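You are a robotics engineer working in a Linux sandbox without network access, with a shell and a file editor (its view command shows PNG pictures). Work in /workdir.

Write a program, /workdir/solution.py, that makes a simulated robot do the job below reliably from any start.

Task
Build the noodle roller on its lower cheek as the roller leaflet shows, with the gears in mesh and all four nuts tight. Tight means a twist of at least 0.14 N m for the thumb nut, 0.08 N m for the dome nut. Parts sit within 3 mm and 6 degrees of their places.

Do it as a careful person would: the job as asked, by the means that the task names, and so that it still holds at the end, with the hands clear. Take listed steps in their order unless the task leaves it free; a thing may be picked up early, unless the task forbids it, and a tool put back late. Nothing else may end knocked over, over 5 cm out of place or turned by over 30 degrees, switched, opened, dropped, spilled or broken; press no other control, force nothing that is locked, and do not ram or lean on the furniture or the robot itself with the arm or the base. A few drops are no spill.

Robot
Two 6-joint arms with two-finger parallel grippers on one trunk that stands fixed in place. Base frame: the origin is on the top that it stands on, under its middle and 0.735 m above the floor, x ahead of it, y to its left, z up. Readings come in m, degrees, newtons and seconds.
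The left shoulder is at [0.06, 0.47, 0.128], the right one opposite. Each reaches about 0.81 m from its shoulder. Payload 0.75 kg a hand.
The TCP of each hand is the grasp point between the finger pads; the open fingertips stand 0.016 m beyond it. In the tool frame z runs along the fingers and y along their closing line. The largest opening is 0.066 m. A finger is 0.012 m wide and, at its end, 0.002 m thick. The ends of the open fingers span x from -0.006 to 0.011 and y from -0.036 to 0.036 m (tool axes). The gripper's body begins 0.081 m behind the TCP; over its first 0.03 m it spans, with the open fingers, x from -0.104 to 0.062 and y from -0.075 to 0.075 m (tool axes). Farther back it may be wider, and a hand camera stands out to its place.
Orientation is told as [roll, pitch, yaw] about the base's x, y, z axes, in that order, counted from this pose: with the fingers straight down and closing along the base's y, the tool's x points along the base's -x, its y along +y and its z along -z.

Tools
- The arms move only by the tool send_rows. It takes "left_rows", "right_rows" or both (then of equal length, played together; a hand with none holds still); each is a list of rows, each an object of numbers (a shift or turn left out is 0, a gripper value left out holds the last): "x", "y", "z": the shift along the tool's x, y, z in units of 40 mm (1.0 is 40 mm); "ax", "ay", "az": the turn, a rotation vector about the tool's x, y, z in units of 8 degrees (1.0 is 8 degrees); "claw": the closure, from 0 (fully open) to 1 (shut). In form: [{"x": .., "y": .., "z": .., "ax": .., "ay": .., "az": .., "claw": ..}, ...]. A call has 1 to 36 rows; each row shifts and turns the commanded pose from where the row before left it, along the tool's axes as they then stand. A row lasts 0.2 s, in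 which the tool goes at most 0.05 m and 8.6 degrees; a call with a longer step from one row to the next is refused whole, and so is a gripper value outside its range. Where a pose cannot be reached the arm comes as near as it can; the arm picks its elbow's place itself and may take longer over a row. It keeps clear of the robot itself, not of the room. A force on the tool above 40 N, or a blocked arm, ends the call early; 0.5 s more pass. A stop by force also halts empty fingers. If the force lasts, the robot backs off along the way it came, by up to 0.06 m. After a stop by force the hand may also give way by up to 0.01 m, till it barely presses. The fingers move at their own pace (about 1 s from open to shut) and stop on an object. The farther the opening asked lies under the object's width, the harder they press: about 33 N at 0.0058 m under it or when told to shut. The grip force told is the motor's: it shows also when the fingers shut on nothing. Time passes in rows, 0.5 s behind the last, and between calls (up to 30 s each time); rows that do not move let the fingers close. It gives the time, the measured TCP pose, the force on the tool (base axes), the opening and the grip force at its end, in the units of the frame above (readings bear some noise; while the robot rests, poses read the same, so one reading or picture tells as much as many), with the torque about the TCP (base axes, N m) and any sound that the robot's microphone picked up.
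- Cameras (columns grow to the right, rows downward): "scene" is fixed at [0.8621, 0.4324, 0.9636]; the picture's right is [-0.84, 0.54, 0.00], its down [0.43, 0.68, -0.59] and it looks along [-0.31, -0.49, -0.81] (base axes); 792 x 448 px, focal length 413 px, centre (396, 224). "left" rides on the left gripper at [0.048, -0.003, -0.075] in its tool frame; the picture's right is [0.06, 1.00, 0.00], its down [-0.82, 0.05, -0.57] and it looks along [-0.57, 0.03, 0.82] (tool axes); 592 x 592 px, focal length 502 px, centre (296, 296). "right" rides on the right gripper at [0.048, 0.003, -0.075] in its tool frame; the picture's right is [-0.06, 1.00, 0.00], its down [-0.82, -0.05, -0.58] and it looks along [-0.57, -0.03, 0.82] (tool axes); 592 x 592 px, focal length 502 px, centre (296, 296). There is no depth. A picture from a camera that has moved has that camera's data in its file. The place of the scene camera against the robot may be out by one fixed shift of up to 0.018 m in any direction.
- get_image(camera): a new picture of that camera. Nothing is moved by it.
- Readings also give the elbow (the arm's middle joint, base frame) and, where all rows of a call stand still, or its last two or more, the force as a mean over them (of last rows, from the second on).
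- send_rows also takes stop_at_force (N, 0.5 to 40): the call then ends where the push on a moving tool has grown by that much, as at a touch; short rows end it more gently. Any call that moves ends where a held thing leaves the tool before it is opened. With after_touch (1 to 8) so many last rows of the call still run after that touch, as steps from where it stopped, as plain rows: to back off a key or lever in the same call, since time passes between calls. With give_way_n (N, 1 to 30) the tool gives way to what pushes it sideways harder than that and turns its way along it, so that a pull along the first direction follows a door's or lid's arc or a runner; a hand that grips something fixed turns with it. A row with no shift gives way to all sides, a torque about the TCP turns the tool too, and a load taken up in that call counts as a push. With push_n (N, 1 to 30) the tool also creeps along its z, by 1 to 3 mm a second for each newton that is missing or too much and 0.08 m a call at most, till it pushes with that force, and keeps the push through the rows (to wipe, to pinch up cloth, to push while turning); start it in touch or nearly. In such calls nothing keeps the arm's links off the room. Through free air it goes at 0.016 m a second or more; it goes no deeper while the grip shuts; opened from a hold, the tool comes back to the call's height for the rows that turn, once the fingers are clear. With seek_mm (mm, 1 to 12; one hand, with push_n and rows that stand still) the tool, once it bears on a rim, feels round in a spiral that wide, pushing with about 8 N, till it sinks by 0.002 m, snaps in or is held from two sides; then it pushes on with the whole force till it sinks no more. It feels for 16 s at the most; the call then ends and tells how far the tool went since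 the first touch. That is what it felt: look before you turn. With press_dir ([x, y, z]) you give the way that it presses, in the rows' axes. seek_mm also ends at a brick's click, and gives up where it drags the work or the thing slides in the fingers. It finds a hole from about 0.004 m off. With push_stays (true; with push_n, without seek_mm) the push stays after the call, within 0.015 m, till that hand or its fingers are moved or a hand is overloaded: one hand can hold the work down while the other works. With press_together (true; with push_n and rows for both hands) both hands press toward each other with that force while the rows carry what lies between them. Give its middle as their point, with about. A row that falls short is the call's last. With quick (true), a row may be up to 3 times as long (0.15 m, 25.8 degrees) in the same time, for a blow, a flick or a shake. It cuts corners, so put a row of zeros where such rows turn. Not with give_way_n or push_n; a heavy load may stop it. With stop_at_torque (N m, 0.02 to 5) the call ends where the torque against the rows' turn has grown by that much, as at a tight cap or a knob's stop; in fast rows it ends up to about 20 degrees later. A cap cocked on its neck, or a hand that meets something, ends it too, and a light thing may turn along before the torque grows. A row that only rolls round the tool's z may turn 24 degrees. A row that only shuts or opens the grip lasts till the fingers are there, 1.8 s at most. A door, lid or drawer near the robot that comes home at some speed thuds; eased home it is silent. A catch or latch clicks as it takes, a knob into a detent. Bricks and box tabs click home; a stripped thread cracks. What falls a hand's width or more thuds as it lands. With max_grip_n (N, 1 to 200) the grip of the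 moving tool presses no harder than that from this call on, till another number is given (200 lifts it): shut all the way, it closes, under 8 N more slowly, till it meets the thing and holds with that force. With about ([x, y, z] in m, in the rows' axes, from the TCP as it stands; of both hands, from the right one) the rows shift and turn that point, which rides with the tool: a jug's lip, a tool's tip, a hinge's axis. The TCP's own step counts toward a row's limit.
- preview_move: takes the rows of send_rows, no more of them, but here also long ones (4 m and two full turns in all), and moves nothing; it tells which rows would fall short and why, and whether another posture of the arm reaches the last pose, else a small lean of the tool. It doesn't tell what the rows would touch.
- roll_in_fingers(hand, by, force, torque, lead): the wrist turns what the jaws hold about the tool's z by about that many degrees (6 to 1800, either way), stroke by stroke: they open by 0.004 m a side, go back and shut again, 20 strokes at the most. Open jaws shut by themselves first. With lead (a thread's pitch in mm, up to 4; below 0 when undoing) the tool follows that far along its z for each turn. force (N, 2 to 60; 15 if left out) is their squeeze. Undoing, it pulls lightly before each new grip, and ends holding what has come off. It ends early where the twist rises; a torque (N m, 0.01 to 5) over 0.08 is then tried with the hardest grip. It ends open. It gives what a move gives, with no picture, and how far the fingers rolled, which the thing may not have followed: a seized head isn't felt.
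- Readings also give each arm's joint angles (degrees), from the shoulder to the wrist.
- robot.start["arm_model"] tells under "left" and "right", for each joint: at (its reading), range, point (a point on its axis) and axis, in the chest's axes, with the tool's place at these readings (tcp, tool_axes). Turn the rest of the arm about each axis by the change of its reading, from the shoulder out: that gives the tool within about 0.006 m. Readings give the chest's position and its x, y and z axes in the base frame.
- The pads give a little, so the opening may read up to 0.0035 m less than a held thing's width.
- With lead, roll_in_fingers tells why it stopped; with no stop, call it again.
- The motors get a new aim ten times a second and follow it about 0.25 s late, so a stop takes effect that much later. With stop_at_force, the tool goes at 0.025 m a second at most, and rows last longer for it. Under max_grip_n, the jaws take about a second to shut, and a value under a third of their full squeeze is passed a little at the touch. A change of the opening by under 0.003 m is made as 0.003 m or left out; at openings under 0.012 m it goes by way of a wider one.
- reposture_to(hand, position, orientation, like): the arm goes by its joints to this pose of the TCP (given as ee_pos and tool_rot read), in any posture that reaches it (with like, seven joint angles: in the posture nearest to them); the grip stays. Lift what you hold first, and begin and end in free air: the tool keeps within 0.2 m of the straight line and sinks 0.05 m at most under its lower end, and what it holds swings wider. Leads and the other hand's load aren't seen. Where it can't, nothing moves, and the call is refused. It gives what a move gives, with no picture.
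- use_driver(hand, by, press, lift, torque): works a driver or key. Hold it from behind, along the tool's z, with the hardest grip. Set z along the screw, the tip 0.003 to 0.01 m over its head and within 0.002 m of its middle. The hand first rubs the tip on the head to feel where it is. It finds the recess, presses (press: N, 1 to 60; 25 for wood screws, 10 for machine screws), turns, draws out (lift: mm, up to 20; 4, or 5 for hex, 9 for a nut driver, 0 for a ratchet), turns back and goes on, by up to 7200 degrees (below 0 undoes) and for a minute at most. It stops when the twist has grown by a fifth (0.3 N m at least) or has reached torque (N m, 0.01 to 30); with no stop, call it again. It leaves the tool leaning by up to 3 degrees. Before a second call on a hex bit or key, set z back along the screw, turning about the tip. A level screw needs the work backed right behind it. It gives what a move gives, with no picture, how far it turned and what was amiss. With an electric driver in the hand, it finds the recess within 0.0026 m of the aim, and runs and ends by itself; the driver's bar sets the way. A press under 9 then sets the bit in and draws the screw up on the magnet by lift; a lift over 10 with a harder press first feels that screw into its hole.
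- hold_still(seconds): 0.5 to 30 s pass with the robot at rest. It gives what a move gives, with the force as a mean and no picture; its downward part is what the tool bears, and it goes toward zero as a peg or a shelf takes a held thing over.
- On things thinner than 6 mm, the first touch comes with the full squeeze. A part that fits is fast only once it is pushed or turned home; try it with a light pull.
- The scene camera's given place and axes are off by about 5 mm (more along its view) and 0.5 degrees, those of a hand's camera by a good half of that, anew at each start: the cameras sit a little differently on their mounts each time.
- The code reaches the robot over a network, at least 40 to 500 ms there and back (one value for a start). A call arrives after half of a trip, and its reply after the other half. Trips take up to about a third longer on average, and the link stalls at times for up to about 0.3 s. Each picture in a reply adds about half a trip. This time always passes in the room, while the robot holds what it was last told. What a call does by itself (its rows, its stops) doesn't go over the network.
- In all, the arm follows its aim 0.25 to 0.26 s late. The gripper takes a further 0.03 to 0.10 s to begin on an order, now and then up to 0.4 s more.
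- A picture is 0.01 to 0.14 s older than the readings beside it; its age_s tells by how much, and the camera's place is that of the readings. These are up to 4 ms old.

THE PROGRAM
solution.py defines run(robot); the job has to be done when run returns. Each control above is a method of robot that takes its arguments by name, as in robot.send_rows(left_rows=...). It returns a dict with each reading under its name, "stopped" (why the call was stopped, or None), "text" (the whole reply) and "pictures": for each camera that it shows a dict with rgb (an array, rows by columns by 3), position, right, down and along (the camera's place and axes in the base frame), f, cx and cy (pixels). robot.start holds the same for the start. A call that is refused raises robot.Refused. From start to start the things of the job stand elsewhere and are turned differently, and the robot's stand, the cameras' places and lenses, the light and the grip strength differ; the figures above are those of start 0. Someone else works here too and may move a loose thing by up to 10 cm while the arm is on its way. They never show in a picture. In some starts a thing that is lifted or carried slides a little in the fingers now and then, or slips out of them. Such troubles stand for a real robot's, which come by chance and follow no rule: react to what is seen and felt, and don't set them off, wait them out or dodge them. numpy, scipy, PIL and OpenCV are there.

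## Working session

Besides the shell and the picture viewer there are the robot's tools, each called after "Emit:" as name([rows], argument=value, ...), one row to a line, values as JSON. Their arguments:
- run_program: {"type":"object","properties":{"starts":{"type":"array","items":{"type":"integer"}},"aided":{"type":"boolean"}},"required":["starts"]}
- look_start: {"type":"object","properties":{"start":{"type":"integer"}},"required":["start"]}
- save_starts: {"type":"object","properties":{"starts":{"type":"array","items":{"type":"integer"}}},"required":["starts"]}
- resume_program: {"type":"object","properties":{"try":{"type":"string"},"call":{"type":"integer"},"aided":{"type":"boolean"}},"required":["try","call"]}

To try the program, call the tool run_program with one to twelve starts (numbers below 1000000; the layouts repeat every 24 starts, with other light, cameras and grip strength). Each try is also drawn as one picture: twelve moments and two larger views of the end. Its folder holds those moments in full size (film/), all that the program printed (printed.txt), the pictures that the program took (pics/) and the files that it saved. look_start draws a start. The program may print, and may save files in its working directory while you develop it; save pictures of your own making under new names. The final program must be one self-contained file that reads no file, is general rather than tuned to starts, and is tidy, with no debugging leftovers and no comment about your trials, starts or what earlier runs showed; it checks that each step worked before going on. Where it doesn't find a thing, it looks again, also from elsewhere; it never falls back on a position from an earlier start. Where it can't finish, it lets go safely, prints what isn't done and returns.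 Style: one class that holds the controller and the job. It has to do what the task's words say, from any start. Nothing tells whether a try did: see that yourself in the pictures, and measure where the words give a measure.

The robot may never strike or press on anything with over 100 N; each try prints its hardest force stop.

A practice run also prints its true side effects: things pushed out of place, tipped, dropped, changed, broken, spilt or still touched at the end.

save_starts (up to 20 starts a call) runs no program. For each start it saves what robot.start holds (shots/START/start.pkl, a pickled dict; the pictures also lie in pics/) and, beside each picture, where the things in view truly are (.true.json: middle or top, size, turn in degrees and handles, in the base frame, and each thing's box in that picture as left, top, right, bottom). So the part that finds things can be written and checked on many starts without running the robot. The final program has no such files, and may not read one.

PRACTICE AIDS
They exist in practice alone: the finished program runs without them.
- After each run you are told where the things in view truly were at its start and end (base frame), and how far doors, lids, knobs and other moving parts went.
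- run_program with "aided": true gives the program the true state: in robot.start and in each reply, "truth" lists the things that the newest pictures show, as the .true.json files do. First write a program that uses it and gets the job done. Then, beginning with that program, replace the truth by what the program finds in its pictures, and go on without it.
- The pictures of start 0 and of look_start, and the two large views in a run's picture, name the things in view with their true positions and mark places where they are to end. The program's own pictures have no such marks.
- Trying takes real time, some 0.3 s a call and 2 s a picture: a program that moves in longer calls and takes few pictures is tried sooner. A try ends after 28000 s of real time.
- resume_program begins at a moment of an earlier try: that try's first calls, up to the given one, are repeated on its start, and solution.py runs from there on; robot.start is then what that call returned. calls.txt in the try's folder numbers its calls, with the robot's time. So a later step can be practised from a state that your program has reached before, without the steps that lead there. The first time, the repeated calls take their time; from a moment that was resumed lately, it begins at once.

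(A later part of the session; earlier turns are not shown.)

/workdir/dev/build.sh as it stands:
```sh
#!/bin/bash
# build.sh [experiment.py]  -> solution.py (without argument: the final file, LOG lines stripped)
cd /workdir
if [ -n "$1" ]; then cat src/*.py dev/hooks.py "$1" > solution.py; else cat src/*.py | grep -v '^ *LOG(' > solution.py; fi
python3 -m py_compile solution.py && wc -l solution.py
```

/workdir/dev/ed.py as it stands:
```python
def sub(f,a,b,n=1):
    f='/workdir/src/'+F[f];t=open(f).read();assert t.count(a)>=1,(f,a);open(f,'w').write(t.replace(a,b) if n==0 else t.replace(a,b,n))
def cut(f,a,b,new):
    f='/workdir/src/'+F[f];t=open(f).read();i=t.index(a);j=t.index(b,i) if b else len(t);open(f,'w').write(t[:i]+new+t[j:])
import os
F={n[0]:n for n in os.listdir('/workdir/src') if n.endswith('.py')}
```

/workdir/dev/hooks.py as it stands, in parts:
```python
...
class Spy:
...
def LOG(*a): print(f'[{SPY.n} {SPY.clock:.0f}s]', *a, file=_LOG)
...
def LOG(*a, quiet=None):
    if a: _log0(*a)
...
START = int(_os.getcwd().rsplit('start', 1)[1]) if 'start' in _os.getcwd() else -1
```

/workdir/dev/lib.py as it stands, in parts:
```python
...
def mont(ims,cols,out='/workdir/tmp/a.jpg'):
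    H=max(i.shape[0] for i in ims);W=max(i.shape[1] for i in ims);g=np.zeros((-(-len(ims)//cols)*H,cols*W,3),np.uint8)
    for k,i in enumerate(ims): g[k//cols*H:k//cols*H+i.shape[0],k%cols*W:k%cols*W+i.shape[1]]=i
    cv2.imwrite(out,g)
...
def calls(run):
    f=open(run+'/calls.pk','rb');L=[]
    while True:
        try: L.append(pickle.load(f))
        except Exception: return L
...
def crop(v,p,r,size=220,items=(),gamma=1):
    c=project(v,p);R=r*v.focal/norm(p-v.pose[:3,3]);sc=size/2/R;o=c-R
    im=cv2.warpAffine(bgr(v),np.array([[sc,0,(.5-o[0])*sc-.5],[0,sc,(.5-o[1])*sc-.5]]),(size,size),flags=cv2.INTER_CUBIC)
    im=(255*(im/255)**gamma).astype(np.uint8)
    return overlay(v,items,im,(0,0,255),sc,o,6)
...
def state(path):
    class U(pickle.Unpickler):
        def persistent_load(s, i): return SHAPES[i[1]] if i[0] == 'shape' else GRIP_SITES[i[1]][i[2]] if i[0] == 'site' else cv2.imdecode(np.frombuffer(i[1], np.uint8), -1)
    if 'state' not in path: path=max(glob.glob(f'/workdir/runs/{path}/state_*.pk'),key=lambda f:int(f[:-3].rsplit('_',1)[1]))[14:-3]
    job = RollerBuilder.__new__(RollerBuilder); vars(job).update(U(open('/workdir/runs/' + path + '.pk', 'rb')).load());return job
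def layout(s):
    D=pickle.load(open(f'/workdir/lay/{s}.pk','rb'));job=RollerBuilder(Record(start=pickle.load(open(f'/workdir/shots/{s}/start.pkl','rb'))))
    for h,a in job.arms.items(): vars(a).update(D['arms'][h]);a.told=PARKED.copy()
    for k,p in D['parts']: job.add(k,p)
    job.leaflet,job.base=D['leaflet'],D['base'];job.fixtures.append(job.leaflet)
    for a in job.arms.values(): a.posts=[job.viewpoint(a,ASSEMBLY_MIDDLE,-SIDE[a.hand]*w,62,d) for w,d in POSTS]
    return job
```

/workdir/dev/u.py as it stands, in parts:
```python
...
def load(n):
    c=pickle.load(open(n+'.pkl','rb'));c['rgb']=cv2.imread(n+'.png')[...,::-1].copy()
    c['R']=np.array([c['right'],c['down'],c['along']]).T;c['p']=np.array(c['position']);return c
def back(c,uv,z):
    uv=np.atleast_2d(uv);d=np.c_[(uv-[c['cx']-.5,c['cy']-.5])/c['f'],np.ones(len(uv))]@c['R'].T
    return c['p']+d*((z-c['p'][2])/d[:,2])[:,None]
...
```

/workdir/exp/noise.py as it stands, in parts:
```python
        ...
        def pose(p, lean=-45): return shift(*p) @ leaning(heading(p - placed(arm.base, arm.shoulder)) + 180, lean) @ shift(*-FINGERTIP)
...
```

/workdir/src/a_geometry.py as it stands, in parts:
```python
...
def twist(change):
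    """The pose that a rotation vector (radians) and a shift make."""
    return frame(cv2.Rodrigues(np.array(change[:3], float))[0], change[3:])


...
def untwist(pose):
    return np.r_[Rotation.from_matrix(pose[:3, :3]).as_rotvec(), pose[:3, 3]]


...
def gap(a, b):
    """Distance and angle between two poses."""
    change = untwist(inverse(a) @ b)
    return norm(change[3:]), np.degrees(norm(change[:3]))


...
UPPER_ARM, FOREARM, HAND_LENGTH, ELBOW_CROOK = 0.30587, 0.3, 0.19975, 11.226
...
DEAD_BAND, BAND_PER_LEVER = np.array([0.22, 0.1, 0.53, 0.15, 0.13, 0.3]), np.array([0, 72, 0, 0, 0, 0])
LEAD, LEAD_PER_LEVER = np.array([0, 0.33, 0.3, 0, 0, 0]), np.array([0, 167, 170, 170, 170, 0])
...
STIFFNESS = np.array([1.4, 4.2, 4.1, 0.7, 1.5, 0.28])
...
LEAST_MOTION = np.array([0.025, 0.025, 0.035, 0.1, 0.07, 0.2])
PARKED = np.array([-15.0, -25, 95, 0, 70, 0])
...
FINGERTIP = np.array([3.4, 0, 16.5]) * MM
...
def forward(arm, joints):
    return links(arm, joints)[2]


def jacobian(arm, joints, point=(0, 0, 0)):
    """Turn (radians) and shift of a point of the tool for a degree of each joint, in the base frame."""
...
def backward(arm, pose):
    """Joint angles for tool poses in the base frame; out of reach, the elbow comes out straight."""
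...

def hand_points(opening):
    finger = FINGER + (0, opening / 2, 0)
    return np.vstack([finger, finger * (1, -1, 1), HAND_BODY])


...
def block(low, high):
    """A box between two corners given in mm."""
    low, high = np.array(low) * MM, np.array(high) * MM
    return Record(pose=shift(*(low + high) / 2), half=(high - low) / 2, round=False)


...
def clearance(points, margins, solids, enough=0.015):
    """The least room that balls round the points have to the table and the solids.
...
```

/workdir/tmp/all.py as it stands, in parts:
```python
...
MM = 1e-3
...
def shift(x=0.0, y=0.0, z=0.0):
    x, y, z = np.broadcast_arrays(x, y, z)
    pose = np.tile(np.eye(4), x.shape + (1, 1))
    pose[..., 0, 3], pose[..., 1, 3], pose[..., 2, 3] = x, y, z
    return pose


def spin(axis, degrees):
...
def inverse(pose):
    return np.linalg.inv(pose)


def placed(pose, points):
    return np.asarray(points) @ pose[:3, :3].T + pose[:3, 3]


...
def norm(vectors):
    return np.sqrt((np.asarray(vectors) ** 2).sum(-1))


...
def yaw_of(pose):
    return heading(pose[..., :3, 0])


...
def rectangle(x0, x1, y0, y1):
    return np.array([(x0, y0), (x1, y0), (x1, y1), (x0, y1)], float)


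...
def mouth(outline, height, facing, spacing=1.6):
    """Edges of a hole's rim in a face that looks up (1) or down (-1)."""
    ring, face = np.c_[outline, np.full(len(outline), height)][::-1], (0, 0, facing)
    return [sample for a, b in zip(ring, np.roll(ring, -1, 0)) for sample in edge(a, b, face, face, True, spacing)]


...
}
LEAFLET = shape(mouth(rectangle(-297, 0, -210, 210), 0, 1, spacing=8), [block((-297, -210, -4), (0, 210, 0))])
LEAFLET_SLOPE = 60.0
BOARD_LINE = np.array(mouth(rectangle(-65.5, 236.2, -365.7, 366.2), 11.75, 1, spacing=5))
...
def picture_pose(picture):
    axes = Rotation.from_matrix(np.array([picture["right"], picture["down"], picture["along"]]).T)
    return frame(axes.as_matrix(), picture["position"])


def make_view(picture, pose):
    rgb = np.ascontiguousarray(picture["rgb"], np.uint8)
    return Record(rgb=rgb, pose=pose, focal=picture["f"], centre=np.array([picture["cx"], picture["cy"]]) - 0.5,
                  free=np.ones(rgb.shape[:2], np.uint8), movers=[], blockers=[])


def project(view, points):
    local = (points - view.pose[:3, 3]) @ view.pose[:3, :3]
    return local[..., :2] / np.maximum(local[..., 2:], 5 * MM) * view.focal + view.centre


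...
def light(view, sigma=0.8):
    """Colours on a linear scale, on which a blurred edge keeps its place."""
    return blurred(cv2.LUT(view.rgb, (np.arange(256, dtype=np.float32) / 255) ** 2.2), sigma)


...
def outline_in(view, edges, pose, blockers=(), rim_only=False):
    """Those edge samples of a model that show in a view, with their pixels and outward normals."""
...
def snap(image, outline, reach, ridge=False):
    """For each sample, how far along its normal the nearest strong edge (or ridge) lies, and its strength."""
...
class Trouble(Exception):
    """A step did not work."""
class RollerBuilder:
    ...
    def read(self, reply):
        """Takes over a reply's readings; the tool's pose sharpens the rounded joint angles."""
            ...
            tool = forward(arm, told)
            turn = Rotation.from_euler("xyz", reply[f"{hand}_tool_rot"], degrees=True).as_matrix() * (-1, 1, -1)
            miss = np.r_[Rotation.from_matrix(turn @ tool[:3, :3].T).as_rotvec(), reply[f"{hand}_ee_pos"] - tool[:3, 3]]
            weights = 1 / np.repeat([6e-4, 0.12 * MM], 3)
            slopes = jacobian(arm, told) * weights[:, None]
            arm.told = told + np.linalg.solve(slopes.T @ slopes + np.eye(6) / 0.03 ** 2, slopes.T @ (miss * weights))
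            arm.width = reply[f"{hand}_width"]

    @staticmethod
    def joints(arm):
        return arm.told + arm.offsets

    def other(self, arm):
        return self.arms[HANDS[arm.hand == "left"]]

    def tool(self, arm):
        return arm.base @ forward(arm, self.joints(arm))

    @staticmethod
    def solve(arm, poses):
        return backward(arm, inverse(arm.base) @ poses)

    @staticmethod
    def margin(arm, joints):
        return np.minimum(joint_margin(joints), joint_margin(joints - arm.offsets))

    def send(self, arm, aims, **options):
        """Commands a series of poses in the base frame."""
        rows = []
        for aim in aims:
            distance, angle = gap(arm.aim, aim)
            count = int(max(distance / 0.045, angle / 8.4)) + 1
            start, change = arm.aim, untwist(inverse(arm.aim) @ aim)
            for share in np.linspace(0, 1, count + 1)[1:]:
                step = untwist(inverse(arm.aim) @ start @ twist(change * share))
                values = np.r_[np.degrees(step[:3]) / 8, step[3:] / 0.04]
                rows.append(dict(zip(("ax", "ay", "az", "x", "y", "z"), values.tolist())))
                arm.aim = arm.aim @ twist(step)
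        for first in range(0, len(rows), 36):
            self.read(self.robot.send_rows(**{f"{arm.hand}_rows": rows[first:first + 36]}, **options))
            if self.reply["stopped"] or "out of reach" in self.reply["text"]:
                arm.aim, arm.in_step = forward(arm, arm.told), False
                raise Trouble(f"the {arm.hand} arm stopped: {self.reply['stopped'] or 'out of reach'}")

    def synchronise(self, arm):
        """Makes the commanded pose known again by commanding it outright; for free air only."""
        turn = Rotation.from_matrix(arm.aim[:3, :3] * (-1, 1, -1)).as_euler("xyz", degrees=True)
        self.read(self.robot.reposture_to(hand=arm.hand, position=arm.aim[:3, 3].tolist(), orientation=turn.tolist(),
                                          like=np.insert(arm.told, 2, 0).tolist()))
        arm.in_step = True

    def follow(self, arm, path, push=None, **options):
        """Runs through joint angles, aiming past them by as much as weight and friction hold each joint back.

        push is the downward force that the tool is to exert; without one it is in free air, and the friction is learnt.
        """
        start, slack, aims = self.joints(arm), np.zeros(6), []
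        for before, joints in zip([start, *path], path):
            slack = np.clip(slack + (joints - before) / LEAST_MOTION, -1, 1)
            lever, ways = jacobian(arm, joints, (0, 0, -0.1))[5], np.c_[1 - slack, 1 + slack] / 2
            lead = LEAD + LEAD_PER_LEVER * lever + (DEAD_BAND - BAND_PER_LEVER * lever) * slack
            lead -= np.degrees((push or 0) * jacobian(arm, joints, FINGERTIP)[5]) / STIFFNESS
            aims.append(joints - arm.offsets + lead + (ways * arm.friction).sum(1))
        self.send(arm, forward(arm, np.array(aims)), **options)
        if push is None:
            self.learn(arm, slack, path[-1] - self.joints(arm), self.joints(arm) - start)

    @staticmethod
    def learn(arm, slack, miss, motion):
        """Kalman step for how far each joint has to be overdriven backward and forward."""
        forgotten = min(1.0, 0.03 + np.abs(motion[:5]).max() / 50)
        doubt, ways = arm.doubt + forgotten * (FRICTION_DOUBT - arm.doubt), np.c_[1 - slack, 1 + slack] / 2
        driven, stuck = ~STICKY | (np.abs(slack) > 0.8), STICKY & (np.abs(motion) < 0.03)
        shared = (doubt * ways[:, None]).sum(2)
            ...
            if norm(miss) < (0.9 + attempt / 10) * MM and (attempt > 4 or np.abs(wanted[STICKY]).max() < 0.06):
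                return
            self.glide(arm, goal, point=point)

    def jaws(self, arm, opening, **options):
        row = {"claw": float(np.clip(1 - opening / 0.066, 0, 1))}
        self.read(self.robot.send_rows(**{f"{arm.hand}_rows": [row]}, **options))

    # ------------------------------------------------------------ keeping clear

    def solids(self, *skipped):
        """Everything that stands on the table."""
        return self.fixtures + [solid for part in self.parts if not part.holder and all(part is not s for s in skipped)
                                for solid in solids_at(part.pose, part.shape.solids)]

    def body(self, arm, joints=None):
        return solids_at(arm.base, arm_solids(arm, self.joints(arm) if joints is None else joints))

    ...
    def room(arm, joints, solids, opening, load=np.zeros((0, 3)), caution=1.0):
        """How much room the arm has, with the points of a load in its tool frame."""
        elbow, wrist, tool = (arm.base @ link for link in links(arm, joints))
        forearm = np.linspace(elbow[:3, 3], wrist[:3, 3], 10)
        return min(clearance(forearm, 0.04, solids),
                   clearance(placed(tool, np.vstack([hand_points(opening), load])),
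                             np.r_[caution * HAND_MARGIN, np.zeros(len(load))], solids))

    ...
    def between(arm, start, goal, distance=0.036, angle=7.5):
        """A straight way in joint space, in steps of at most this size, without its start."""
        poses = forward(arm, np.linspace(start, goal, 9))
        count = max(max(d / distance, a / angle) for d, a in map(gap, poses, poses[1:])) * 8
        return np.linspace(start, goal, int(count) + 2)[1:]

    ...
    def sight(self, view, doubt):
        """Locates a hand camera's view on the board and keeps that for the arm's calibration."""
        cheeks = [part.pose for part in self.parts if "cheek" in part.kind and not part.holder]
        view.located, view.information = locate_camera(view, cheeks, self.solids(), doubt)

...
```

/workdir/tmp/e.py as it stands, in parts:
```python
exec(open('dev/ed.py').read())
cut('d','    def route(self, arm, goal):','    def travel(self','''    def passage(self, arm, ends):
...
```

View /workdir/tmp/a.jpg

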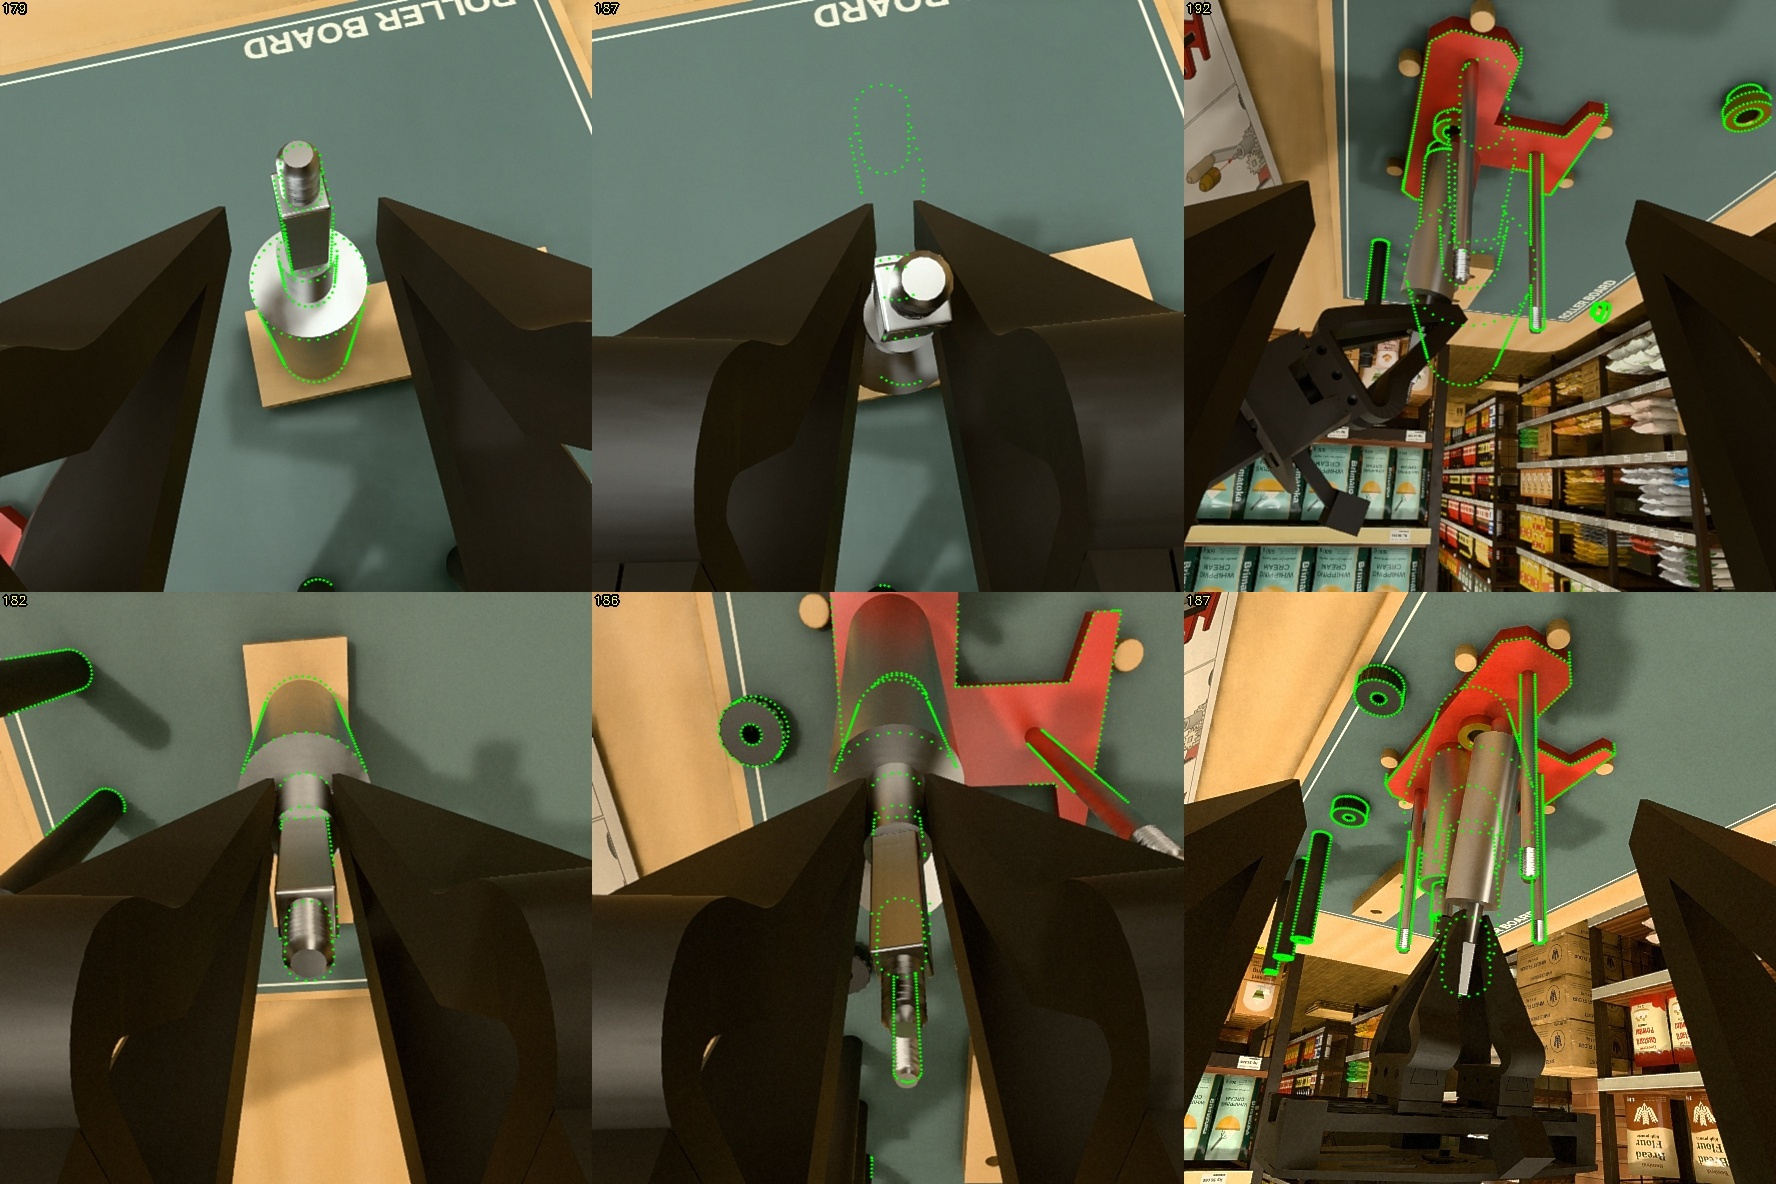

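```bash
cd /workdir
cat > tmp/t.py <<'E'
exec(open('/workdir/dev/lib.py').read())
ims=[]
for s in (2,6,7):
  job=state(f'019_start{s}');S=pickle.load(open(f'shots/{s}/start.pkl','rb'));pic=S['pictures']['scene']
  v=make_view(pic,job.base@picture_pose(pic));j2=layout(s);j2.sight(v,1);v.pose=v.located
  P=job.leaflet.pose@inverse(LEAFLET.solids[0].pose);print(s,P[:3,3]*1e3,yaw_of(P),v.pose[:3,3],(job.base@picture_pose(pic))[:3,3])
  for c in rectangle(-297,0,-210,210): ims.append(crop(v,placed(P,np.r_[c*MM,0]),.04,200,[(LEAFLET.edges,P)]))
mont(ims,4)
E
OMP_NUM_THREADS=1 python3 tmp/t.py
```

```text
2 [-136.  -88.    0.] -6.000000000000001 [0.44 0.44 0.93] [0.44 0.44 0.93]
6 [-130.  -80.    0.] -1.9999999999999996 [ 0.48 -0.45  0.89] [ 0.47 -0.45  0.88]
7 [-130.   40.    0.] 3.0000000000000004 [ 0.59 -0.54  0.79] [ 0.57 -0.55  0.78]
```

View /workdir/tmp/a.jpg

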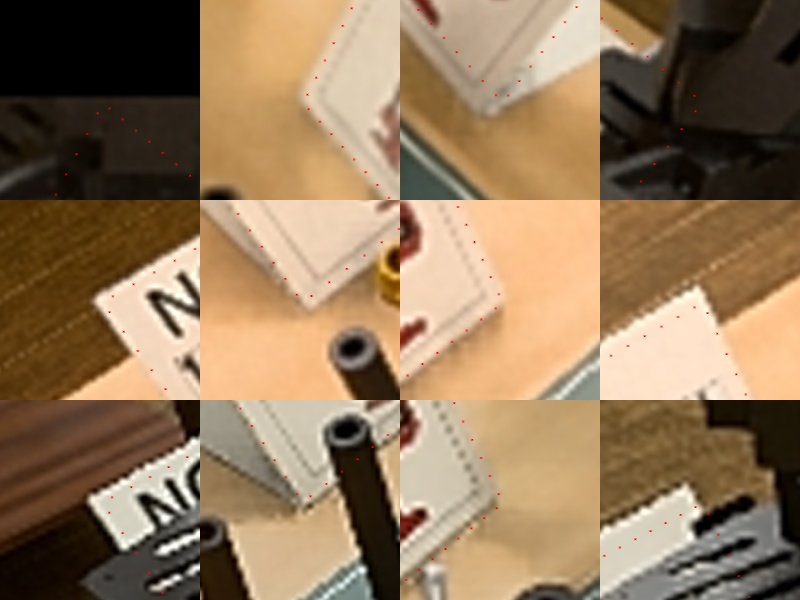

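```bash
cd /workdir && cat > tmp/t.py <<'E'
exec(open('/workdir/dev/lib.py').read())
R=[];PP={}
for s in range(24):
  if s==17: continue
  job=layout(s);S=job.robot.start;pic=S['pictures']['scene']
  v=make_view(pic,job.base@picture_pose(pic));job.sight(v,1);v.pose=v.located;job.read(S)
  v.blockers=[b for a in job.arms.values() for b in job.body(a)];P=job.leaflet.pose@inverse(LEAFLET.solids[0].pose);im=np.log(light(v)[...,2]+.3)
  def mk(x): return P@shift(x[0]*MM,x[1]*MM)@spin('z',x[2])@spin('y',x[3])@np.diag([1+x[4]/297,1+x[5]/420,1,1])
  x=np.zeros(6)
  for reach in (6,4,3,2):
    o=outline_in(v,LEAFLET.edges,mk(x),job.solids()[:7]+job.solids()[14:]);c=project(v,placed(mk(x),[-.15,0,0]));o.normals*=np.sign(((o.pixels-c)*o.normals).sum(1))[:,None]
    off,st=snap(im,o,reach);t=o.pixels+o.normals*off[:,None];loc=placed(inverse(mk(x)),o.points);w=np.clip(st/.1,0,1)
    r=least_squares(lambda x:np.r_[w*((project(v,placed(mk(x),loc))-t)*o.normals).sum(1),x*.02],x,loss='cauchy',f_scale=reach/6);x=r.x
  R.append(x);PP[s]=mk(x)
  if s in(2,6): print(s,x)
print(np.median(R,0),np.median(abs(R-np.median(R,0)),0)*1.5,np.abs(R).max(0))
for s in (2,6):
  L=calls(f'runs/019_start{s}');job=state(f'019_start{s}');a=job.arms['right'];D=[];pts=placed(PP[s],np.array(mouth(rectangle(-297,0,-210,210),0,1))[:,:3])
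  for n,(name,k,o) in enumerate(L):
    if 'right_rows' not in k: continue
    job.read(o);q=job.joints(a);U=a.base@shift(*a.shoulder)@spin('z',q[0])@spin('y',q[1]);c=placed(inverse(U),pts)*1e3;c=c[norm(c[:,:2]).argmin()];D.append((round(norm(c[:2])),n,c.round(),'leant' in o['text']))
  print([d for d in D if d[0]<52 and not d[3]][:4]);print([d for d in D if d[3]][:30:5])
E
OMP_NUM_THREADS=1 python3 tmp/t.py
```

```text
2 [ 3.32 -8.88 -0.63  0.57  9.5  -9.14]
6 [2.23 1.39 0.53 0.74 7.9  2.21]
[1.93 0.23 0.45 0.64 7.78 0.8 ] [1.28 3.48 0.84 0.24 1.45 2.12] [4.33 8.88 1.42 1.71 9.5  9.14]
[(51, 191, array([ 36., -36., 238.]), False), (50, 192, array([ 35., -36., 238.]), False)]
[(50, 211, array([ 34., -37., 238.]), True), (54, 216, array([ 39., -38., 237.]), True), (37, 451, array([ 36.,   9., 240.]), True), (35, 459, array([ 34.,   8., 241.]), True)]
[]
[(18, 133, array([ 18.,   3., 209.]), True), (20, 140, array([ 20.,   4., 209.]), True), (21, 145, array([ 21.,   4., 209.]), True), (20, 150, array([ 19.,   4., 209.]), True), (19, 157, array([ 18.,   4., 209.]), True), (19, 162, array([ 18.,   4., 209.]), True)]
```

```bash
cd /workdir && cp -r src src_ctx5 && python3 - <<'E'
exec(open('dev/ed.py').read())
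cut('d','    def send(self','    def synchronise','''    @staticmethod
    def rows_to(arm, aim):
        """Rows that command a pose in the base frame, or else an opening of the jaws."""
        if np.isscalar(aim):
            return [{"claw": float(np.clip(1 - aim / 0.066, 0, 1))}]
        rows, start, change = [], arm.aim, untwist(inverse(arm.aim) @ aim)
        fastest = 8.4 if norm(np.delete(change, 2)) > 1e-7 else 23.9
        for share in np.linspace(0, 1, 2 + int(max(np.divide(gap(start, aim), (0.045, fastest)))))[1:]:
            step = untwist(inverse(arm.aim) @ start @ twist(change * share))
            values = np.r_[np.degrees(step[:3]) / 8, step[3:] / 0.04].round(5)
            rows.append(dict(zip(("ax", "ay", "az", "x", "y", "z"), values.tolist())))
            arm.aim = arm.aim @ twist(step)
        return rows

    def send(self, arm, aims, **options):
        """Commands a series of poses and openings; any stop but the one asked for is a trouble."""
        rows = [row for aim in aims for row in self.rows_to(arm, aim)]
        for first in range(0, len(rows), 36):
            self.read(self.robot.send_rows(**{f"{arm.hand}_rows": rows[first:first + 36]}, **options))
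            stopped = self.reply["stopped"] or ("out of reach" if "out of reach" in self.reply["text"] else "")
            if "torque grew" in stopped:
                arm.aim = forward(arm, np.r_[backward(arm, arm.aim)[:5], arm.told[5]])
                self.synchronise(arm)
                return True
            if stopped:
                arm.aim, arm.in_step = forward(arm, arm.told), False
                raise Trouble(f"the {arm.hand} arm stopped: {stopped}")
        return False

''')
cut('d','    def follow(self','    @staticmethod\n    def learn','''    def follow(self, arm, path, push=None, **options):
        """Runs through joint angles and openings, aiming as far past them as weight and friction hold each joint back.

        push is the downward force that the tool is to exert; without one it is in free air, and the friction is learnt.
        """
        start = before = self.joints(arm)
        slack, aims = np.zeros(6), []
        for joints in path:
            if np.isscalar(joints):
                aims.append(joints)
                continue
            slack, before = np.clip(slack + (joints - before) / LEAST_MOTION, -1, 1), joints
            lever, ways = jacobian(arm, joints, (0, 0, -0.1))[5], np.c_[1 - slack, 1 + slack] / 2
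            lead = LEAD + LEAD_PER_LEVER * lever + (DEAD_BAND - BAND_PER_LEVER * lever) * slack
            lead -= np.degrees((push or 0) * jacobian(arm, joints, FINGERTIP * (0, 0, 1))[5]) / STIFFNESS
            aims.append(forward(arm, joints - arm.offsets + lead + (ways * arm.friction).sum(1)))
        stopped = self.send(arm, aims, **options)
        if push is None:
            self.learn(arm, slack, before - self.joints(arm), self.joints(arm) - start)
        return stopped

''')
cut('d','        row = {"claw": float(np.clip(1 - opening','\n    # ------------------------------------------------------------ keeping clear','''        self.send(arm, [opening], **options)
''')
sub('d','''        forearm = np.linspace(elbow[:3, 3], wrist[:3, 3], 10)
        return min(clearance(forearm, 0.04, solids),
''','''        limbs = np.vstack([placed(elbow, UPPER_ARM_BALLS), np.linspace(elbow[:3, 3], wrist[:3, 3], 10)])
        return min(clearance(limbs, LIMB_RADII, solids),
''')
sub('a','''

def hand_points(''','''UPPER_ARM_BALLS = placed(shift(z=-UPPER_ARM) @ spin("y", -ELBOW_CROOK), MM * np.array(
    [(0, 0, z) for z in range(120, 240, 20)] + [(x, y, z) for x, z in ((0, 250), (0, 290), (50, 300)) for y in (-22, 22)]))
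LIMB_RADII = np.repeat([33, 50, 40], [6, 6, 10]) * MM


def hand_points(''')
sub('b','rectangle(-297, 0, -210, 210), 0, 1, spacing=8), [block((-297, -210, -4), (0, 210, 0))','rectangle(-305, 0, -211, 211), 0, 1, spacing=8), [block((-305, -211, -4), (0, 211, 0))')
sub('b','LEAFLET_SLOPE = 60.0','LEAFLET_SLOPE = 60.6')
E
grep -n "^HAND_MARGIN" -A5 src/a_geometry.py | cut -c1-60
cat > exp/dip.py <<'E'
def run(robot):
  try:
    job = RollerBuilder(Spy(robot)); arm = job.arms['left']
    way = [arm.told, arm.told - (0, 16, 0, 0, 0, 0), PARKED]
    job.follow(arm, np.vstack([job.between(arm, a, b) for a, b in zip(way, way[1:])])); job.synchronise(arm)
    q3 = {0: 30, 1: 40, 2: 80}[START]
    G = np.array([-5., 58 - q3 * .6, q3, 0, 100 - q3 * .3, 0]); job.follow(arm, job.between(arm, arm.told, G)); arm.friction *= 0
    U = np.array([0, 1, 1, 0, 0, 0.]); R = np.eye(6)[5]; A = np.array([1, 1, 1, 1, 1, 0.])
    def test(name, f, n=10):
        E, Q, S = [], [], 0
        for k in range(n):
            S += bool(f(k)); E.append((placed(job.tool(arm), [0, 0, .013]) - placed(forward(arm, G), [0, 0, .013])) * 1e3); Q.append(arm.told - G)
        LOG(name, 'mean', np.mean(E, 0), 'sd', np.std(E, 0), 'q sd', np.std(Q, 0)[:5], S)
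    f = lambda p, **o: job.follow(arm, p, push=0, **o)
    test('ud', lambda k: f([np.minimum(arm.told, G) * U + G * (1 - U) - .06 * U, G]))
    test('uud', lambda k: f([np.minimum(arm.told, G) * U + G * (1 - U) - .06 * U] * 2 + [G]))
    def lead(s): l = jacobian(arm, G, (0, 0, -.1))[5]; return G + LEAD + LEAD_PER_LEVER * l + (DEAD_BAND - BAND_PER_LEVER * l) * s
    g = lambda qs, **o: job.send(arm, [forward(arm, q) for q in qs], **o)
    test('fixed ud', lambda k: g([lead(-U * 1.1), lead(U)]))
    test('fixed uud', lambda k: g([lead(-U * 1.1)] * 2 + [lead(U)]))
    test('fixed uumd', lambda k: g([lead(-U * 1.1)] * 2 + [lead(U * .7), lead(U)]))
    test('all uud', lambda k: g([lead(-A * 1.2)] * 2 + [lead(A)]))
    test('claw', lambda k: job.jaws(arm, .03 + .01 * (k % 2)), 5)
    def rep(k):
        arm.aim = forward(arm, lead(-A * 1.2)); job.synchronise(arm); arm.aim = forward(arm, lead(A)); job.synchronise(arm)
    test('reposture', rep, 8)
    g([lead(0)]); test('centred roll', lambda k: g([lead(0) + R * 40 * (-1) ** k]))
    test('dip roll', lambda k: g([lead(-A * 1.2) - R * 40 * (-1) ** k] * 2 + [lead(A) - R * 40 * (-1) ** k, lead(A) + R * 40 * (-1) ** k]))
    for T in (.15, .08, .04):
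        test(f'dip roll {T}', lambda k: g([lead(A) - R * 40]) or g([lead(-A * 1.2) - R * 40] * 2 + [lead(A) - R * 40, lead(A) + R * 40], stop_at_torque=T), 3)
        test(f'roll {T}', lambda k: g([lead(A) - R * 40]) or g([lead(A) + R * 40], stop_at_torque=T), 3)
    def rr(k): arm.aim = forward(arm, lead(A) + R * 150 * (-1) ** k); job.synchronise(arm)
    test('reposture roll', rr, 4)
  except Exception: LOG(_tb.format_exc())
E
dev/build.sh exp/dip.py
```

```text
192:HAND_MARGIN = np.r_[np.tile(np.clip(0.05 * (FINGERTIP[2]
193-UPPER_ARM_BALLS = placed(shift(z=-UPPER_ARM) @ spin("y",
194-    [(0, 0, z) for z in range(120, 240, 20)] + [(x, y, z
195-LIMB_RADII = np.repeat([33, 50, 40], [6, 6, 10]) * MM
196-
197-
2101 solution.py
```

Emit:
run_program(starts=[0,1,2])

```text
start 0: the program ran to its end; ended at 254 s after 145 calls; force stops 0; side effects: none; picture: runs/020_start0/film.png
truly, at the start (base frame, m): bush middle [0.582, -0.193, 0.02], turned 154.0 degrees; bush middle [0.643, -0.155, 0.02], turned -138.0 degrees; bush middle [0.727, -0.382, 0.012], turned 131.0 degrees; upper cheek middle [0.545, 0.202, 0.031], turned 88.0 degrees; bush middle [0.639, 0.008, 0.02], turned -106.0 degrees; spacer sleeve middle [0.437, -0.25, 0.062], turned 88.0 degrees; short roller middle [0.529, -0.353, 0.081], turned 88.0 degrees; spacer sleeve middle [0.434, -0.37, 0.062], turned 88.0 degrees; gear middle [0.73, 0.175, 0.017], turned 102.0 degrees; long roller middle [0.532, -0.273, 0.094], turned 88.0 degrees; gear middle [0.609, 0.293, 0.017], turned -169.0 degrees; spacer sleeve middle [0.436, -0.31, 0.062], turned 88.0 degrees; crank middle [0.509, 0.338, 0.009], turned -170.0 degrees; thumb nut middle [0.475, 0.061, 0.02], turned -30.0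 degrees; thumb nut middle [0.394, 0.186, 0.012], turned 18.0 degrees; thumb nut middle [0.415, 0.306, 0.02], turned 55.0 degrees
truly, at the end (base frame, m): bush middle [0.582, -0.193, 0.02], turned 154.0 degrees; bush middle [0.643, -0.155, 0.02], turned -138.0 degrees; bush middle [0.727, -0.382, 0.012], turned 131.0 degrees; upper cheek middle [0.545, 0.202, 0.031], turned 88.0 degrees; bush middle [0.639, 0.008, 0.02], turned -106.0 degrees; spacer sleeve middle [0.437, -0.25, 0.062], turned 88.0 degrees; short roller middle [0.529, -0.353, 0.081], turned 88.0 degrees; spacer sleeve middle [0.434, -0.37, 0.062], turned 88.0 degrees; gear middle [0.73, 0.175, 0.017], turned 102.0 degrees; long roller middle [0.532, -0.273, 0.094], turned 88.0 degrees; gear middle [0.609, 0.293, 0.017], turned -169.0 degrees; spacer sleeve middle [0.436, -0.31, 0.062], turned 88.0 degrees; crank middle [0.509, 0.338, 0.009], turned -170.0 degrees; thumb nut middle [0.475, 0.061, 0.02], turned -30.0 degrees; thumb nut middle [0.394, 0.186, 0.012], turned 18.0 degrees; thumb nut middle [0.415, 0.306, 0.02], turned 55.0 degrees

start 1: the program ran to its end; ended at 213 s after 145 calls; force stops 0; side effects: none; picture: runs/020_start1/film.png
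truly, at the start (base frame, m): bush middle [0.52, -0.375, 0.02], turned 162.0 degrees; bush middle [0.738, -0.352, 0.012], turned 85.0 degrees; bush middle [0.624, -0.357, 0.02], turned -108.0 degrees; upper cheek middle [0.552, 0.24, 0.031], turned 89.0 degrees; bush middle [0.513, -0.161, 0.02], turned -13.0 degrees; spacer sleeve middle [0.447, -0.213, 0.062], turned 89.0 degrees; short roller middle [0.54, -0.315, 0.081], turned 89.0 degrees; spacer sleeve middle [0.445, -0.333, 0.062], turned 89.0 degrees; gear middle [0.676, -0.049, 0.017], turned 55.0 degrees; long roller middle [0.542, -0.235, 0.094], turned 89.0 degrees; gear middle [0.476, 0.121, 0.017], turned -93.0 degrees; spacer sleeve middle [0.446, -0.273, 0.062], turned 89.0 degrees; crank middle [0.722, 0.189, 0.031], turned -91.0 degrees; thumb nut middle [0.655, 0.076, 0.02], turned 114.0 degrees; thumb nut middle [0.591, 0.115, 0.02], turned -179.0 degrees; thumb nut middle [0.635, 0.397, 0.008], turned 67.0 degrees
truly, at the end (base frame, m): bush middle [0.52, -0.375, 0.02], turned 162.0 degrees; bush middle [0.738, -0.352, 0.012], turned 85.0 degrees; bush middle [0.624, -0.357, 0.02], turned -108.0 degrees; upper cheek middle [0.552, 0.24, 0.031], turned 89.0 degrees; bush middle [0.513, -0.161, 0.02], turned -13.0 degrees; spacer sleeve middle [0.447, -0.213, 0.062], turned 89.0 degrees; short roller middle [0.54, -0.315, 0.081], turned 89.0 degrees; spacer sleeve middle [0.445, -0.333, 0.062], turned 89.0 degrees; gear middle [0.676, -0.049, 0.017], turned 55.0 degrees; long roller middle [0.542, -0.235, 0.094], turned 89.0 degrees; gear middle [0.476, 0.121, 0.017], turned -93.0 degrees; spacer sleeve middle [0.446, -0.273, 0.062], turned 89.0 degrees; crank middle [0.722, 0.189,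 0.031], turned -91.0 degrees; thumb nut middle [0.655, 0.076, 0.02], turned 114.0 degrees; thumb nut middle [0.591, 0.115, 0.02], turned -179.0 degrees; thumb nut middle [0.635, 0.397, 0.008], turned 67.0 degrees

start 2: the program ran to its end; ended at 209 s after 145 calls; force stops 0; side effects: none; picture: runs/020_start2/film.png
truly, at the start (base frame, m): bush middle [0.524, -0.142, 0.02], turned 125.0 degrees; bush middle [0.525, -0.422, 0.013], turned -178.0 degrees; bush middle [0.655, 0.046, 0.02], turned 76.0 degrees; upper cheek middle [0.54, 0.236, 0.031], turned 92.0 degrees; bush middle [0.736, -0.293, 0.02], turned 22.0 degrees; spacer sleeve middle [0.461, -0.222, 0.062], turned 92.0 degrees; short roller middle [0.559, -0.319, 0.081], turned 92.0 degrees; spacer sleeve middle [0.465, -0.342, 0.062], turned 92.0 degrees; gear middle [0.622, -0.152, 0.017], turned -80.0 degrees; long roller middle [0.556, -0.239, 0.094], turned 92.0 degrees; gear middle [0.462, 0.213, 0.017], turned -168.0 degrees; spacer sleeve middle [0.463, -0.282, 0.062], turned 92.0 degrees; crank middle [0.716, 0.159, 0.031], turned -132.0 degrees; thumb nut middle [0.465, 0.114, 0.02], turned -3.0 degrees; thumb nut middle [0.525, 0.398, 0.008], turned -87.0 degrees; thumb nut middle [0.477, 0.36, 0.014], turned 174.0 degrees
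truly, at the end (base frame, m): bush middle [0.524, -0.142, 0.02], turned 125.0 degrees; bush middle [0.525, -0.422, 0.013], turned -178.0 degrees; bush middle [0.655, 0.046, 0.02], turned 76.0 degrees; upper cheek middle [0.54, 0.236, 0.031], turned 92.0 degrees; bush middle [0.736, -0.293, 0.02], turned 22.0 degrees; spacer sleeve middle [0.461, -0.222, 0.062], turned 92.0 degrees; short roller middle [0.559, -0.319, 0.081], turned 92.0 degrees; spacer sleeve middle [0.465, -0.342, 0.062], turned 92.0 degrees; gear middle [0.622, -0.152, 0.017], turned -80.0 degrees; long roller middle [0.556, -0.239, 0.094], turned 92.0 degrees; gear middle [0.462, 0.213, 0.017], turned -168.0 degrees; spacer sleeve middle [0.463, -0.282, 0.062], turned 92.0 degrees; crank middle [0.716, 0.159, 0.031], turned -132.0 degrees; thumb nut middle [0.465, 0.114, 0.02], turned -3.0 degrees; thumb nut middle [0.525, 0.398, 0.008], turned -87.0 degrees; thumb nut middle [0.477, 0.36, 0.014], turned 174.0 degrees
```

```bash
cd /workdir; for s in 0 1 2; do cat runs/020_start$s/log.txt | sed -E 's/ +/ /g' | cut -c1-125 | head -34; done
```

```text
[13 21s] ud mean [-0.47 -0.37 -3.41] sd [0.69 0.56 2.74] q sd [0.04 0.37 0.97 0.15 0.55] 0
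[23 36s] uud mean [-0.12 -0.03 -1.79] sd [0.53 0.42 1.14] q sd [0.01 0.28 0.49 0.11 0.33] 0
[33 50s] fixed ud mean [-0.15 0.14 -5.04] sd [0.55 0.3 1.99] q sd [0.01 0.29 0.82 0.07 0.56] 0
[43 65s] fixed uud mean [ 0.42 0.3 -3.27] sd [0.7 0.25 2.21] q sd [0.01 0.49 0.98 0.07 0.6 ] 0
[53 82s] fixed uumd mean [ 0.8 0.2 -3.52] sd [0.6 0.22 1.96] q sd [0.01 0.55 1.04 0.07 0.69] 0
[63 97s] all uud mean [ 0.68 -0.51 -3.41] sd [0.5 0.49 1.68] q sd [0.05 0.43 0.7 0.17 0.53] 0
[68 104s] claw mean [-0.16 -1.69 -7.35] sd [0.57 0.05 0.08] q sd [0. 0.09 0.2 0. 0.3 ] 0
[84 122s] reposture mean [-0.38 -1.67 -1.34] sd [0.21 0.65 0.98] q sd [0.03 0.27 0.48 0.09 0.35] 0
[95 140s] centred roll mean [ 0.9 -0.97 -3.99] sd [0.61 0.29 1.87] q sd [0.01 0.16 0.65 0.07 0.52] 0
[105 163s] dip roll mean [-0.63 -1.77 -6.36] sd [0.62 0.37 1.41] q sd [0.01 0.21 0.44 0.08 0.35] 0
[111 176s] dip roll 0.15 mean [-0.19 -0.89 -6.13] sd [0.56 0.51 0.36] q sd [0.04 0.36 0.73 0.08 0.38] 0
[117 186s] roll 0.15 mean [-0.31 -0.67 -9.58] sd [0.34 0.07 2.74] q sd [0.01 0.17 0.85 0.04 0.6 ] 0
[123 198s] dip roll 0.08 mean [-1.2 -0.78 -5.76] sd [0.36 0.18 1.63] q sd [0.02 0.2 0.53 0.03 0.29] 0
[129 211s] roll 0.08 mean [-0.57 -1. -7.5 ] sd [0.64 0.2 0.4 ] q sd [0. 0.05 0.09 0.04 0.2 ] 0
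[135 224s] dip roll 0.04 mean [-1.08 -0.74 -5.82] sd [0.51 0.25 0.96] q sd [0. 0.12 0.14 0.05 0.25] 0
[141 237s] roll 0.04 mean [-0.38 -0.59 -8.06] sd [0.68 0.41 1.26] q sd [0.01 0.08 0.4 0.1 0.41] 0
[145 254s] reposture roll mean [-0.72 -0.6 -8.51] sd [0.68 0.13 0.75] q sd [0.01 0.09 0.24 0.04 0.32] 0
[13 18s] ud mean [ 0.12 -0.56 -7.12] sd [1.51 0.8 2.62] q sd [0.1 0.47 0.93 0.12 0.46] 0
[23 31s] uud mean [ 1.3 0.14 -1.86] sd [0.94 0.44 2.4 ] q sd [0.01 0.25 0.63 0.14 0.35] 0
[33 41s] fixed ud mean [-0.1 0.37 -5.83] sd [0.69 0.37 3.65] q sd [0.03 0.26 0.71 0.05 0.32] 0
[43 54s] fixed uud mean [-0.31 0.66 -2.57] sd [0.65 0.33 2.49] q sd [0.01 0.26 0.6 0.06 0.34] 0
[53 68s] fixed uumd mean [-0.99 0.5 -3.98] sd [0.49 0.1 2. ] q sd [0.01 0.23 0.42 0.05 0.33] 0
[63 80s] all uud mean [-0.95 -0.13 -2.97] sd [1.03 0.45 1.87] q sd [0.05 0.39 0.85 0.13 0.45] 0
[68 85s] claw mean [-3.49 -0.86 -5.69] sd [0.43 0.11 0.08] q sd [0.01 0.01 0.01 0.04 0.12] 0
[84 98s] reposture mean [-0.33 -0.45 -1.91] sd [0.25 0.44 1.45] q sd [0.03 0.12 0.29 0.08 0.17] 0
[95 113s] centred roll mean [-0.05 -0.84 -0.94] sd [0.56 0.37 2.25] q sd [0.02 0.02 0.39 0.07 0.24] 0
[105 133s] dip roll mean [-1.17 -0.84 -6.65] sd [0.82 0.53 1.2 ] q sd [0.05 0.24 0.34 0.07 0.23] 0
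[111 144s] dip roll 0.15 mean [-1.28 -1.55 -6.33] sd [1.11 1.21 0.92] q sd [0.1 0.24 0.23 0.05 0.09] 0
[117 153s] roll 0.15 mean [-0.04 -2.64 -7.32] sd [0.58 0.23 1.43] q sd [0.01 0. 0.29 0.09 0.32] 0
[123 163s] dip roll 0.08 mean [-0.97 -1.6 -6.46] sd [1. 0.6 0.83] q sd [0.03 0.29 0.42 0.07 0.09] 0
[129 174s] roll 0.08 mean [ 0.28 -2.21 -8.18] sd [0.45 0.27 2.33] q sd [0. 0.08 0.35 0.06 0.1 ] 0
[135 186s] dip roll 0.04 mean [-0.91 -1.36 -7.29] sd [0.72 0.61 0.64] q sd [0.06 0.11 0.28 0.07 0.08] 0
[141 196s] roll 0.04 mean [-1.34 -1.84 -8.65] sd [0.39 0.38 0.55] q sd [0.03 0.02 0.08 0.05 0.09] 0
[145 212s] reposture roll mean [-0.04 -2.04 -7.94] sd [0.48 0.57 0.29] q sd [0.01 0.01 0.05 0.15 0.17] 0
[13 16s] ud mean [ 0.33 -0.55 -2.71] sd [0.71 0.51 1.09] q sd [0.04 0.03 0.21 0.07 0.18] 0
[23 28s] uud mean [ 0.11 -0.19 0.37] sd [0.71 0.63 0.95] q sd [0.02 0.11 0.19 0.18 0.15] 0
[33 38s] fixed ud mean [-0.55 -0.18 -3.36] sd [0.39 0.25 1.07] q sd [0.01 0.02 0.21 0.08 0.24] 0
[43 51s] fixed uud mean [-0.73 0.2 -1.19] sd [0.43 0.29 1.01] q sd [0.03 0.1 0.18 0.06 0.13] 0
[53 64s] fixed uumd mean [-0.8 0.47 -2.43] sd [0.45 0.23 0.92] q sd [0.01 0.12 0.23 0.07 0.23] 0
[63 76s] all uud mean [-0.53 -0.35 -1.4 ] sd [0.89 0.43 0.47] q sd [0.06 0.17 0.25 0.1 0.1 ] 0
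[68 82s] claw mean [-1.27 -1.25 -4.05] sd [0.56 0.26 0.5 ] q sd [0.02 0.05 0.01 0.06 0.16] 0
[84 94s] reposture mean [-0.2 -0.33 -0.87] sd [0.26 0.25 0.66] q sd [0.04 0.1 0.18 0.11 0.16] 0
[95 109s] centred roll mean [ 0.31 -0.32 -1.36] sd [0.32 0.37 0.07] q sd [0.01 0.01 0.01 0.11 0.08] 0
[105 129s] dip roll mean [-0.87 -0.91 -2.8 ] sd [0.33 0.37 0.58] q sd [0.03 0.08 0.11 0.05 0.12] 0
[111 140s] dip roll 0.15 mean [-0.78 -1.58 -3.02] sd [0.22 0.27 0.35] q sd [0.02 0.04 0.03 0.03 0.09] 0
[117 149s] roll 0.15 mean [-1.51 -2.06 -5.05] sd [0.3 0.12 0.11] q sd [0.01 0.01 0.01 0.03 0.08] 0
[123 160s] dip roll 0.08 mean [-0.73 -1.71 -2.72] sd [0.7 0.11 0.67] q sd [0.01 0.08 0.08 0.04 0.15] 0
[129 170s] roll 0.08 mean [-0.88 -2.26 -4.73] sd [0.66 0.36 0.29] q sd [0. 0. 0.04 0.1 0.17] 0
[135 182s] dip roll 0.04 mean [ 0.01 -2.19 -3.47] sd [0.03 0.12 0.78] q sd [0.01 0.07 0.12 0.03 0.12] 0
[141 193s] roll 0.04 mean [-1.01 -2.1 -4.31] sd [0.43 0.11 0.32] q sd [0.01 0. 0.06 0.01 0.13] 0
[145 209s] reposture roll mean [-0.81 -2.02 -4.37] sd [0.14 0.34 0.06] q sd [0.01 0.01 0.01 0.08 0.04] 0
```

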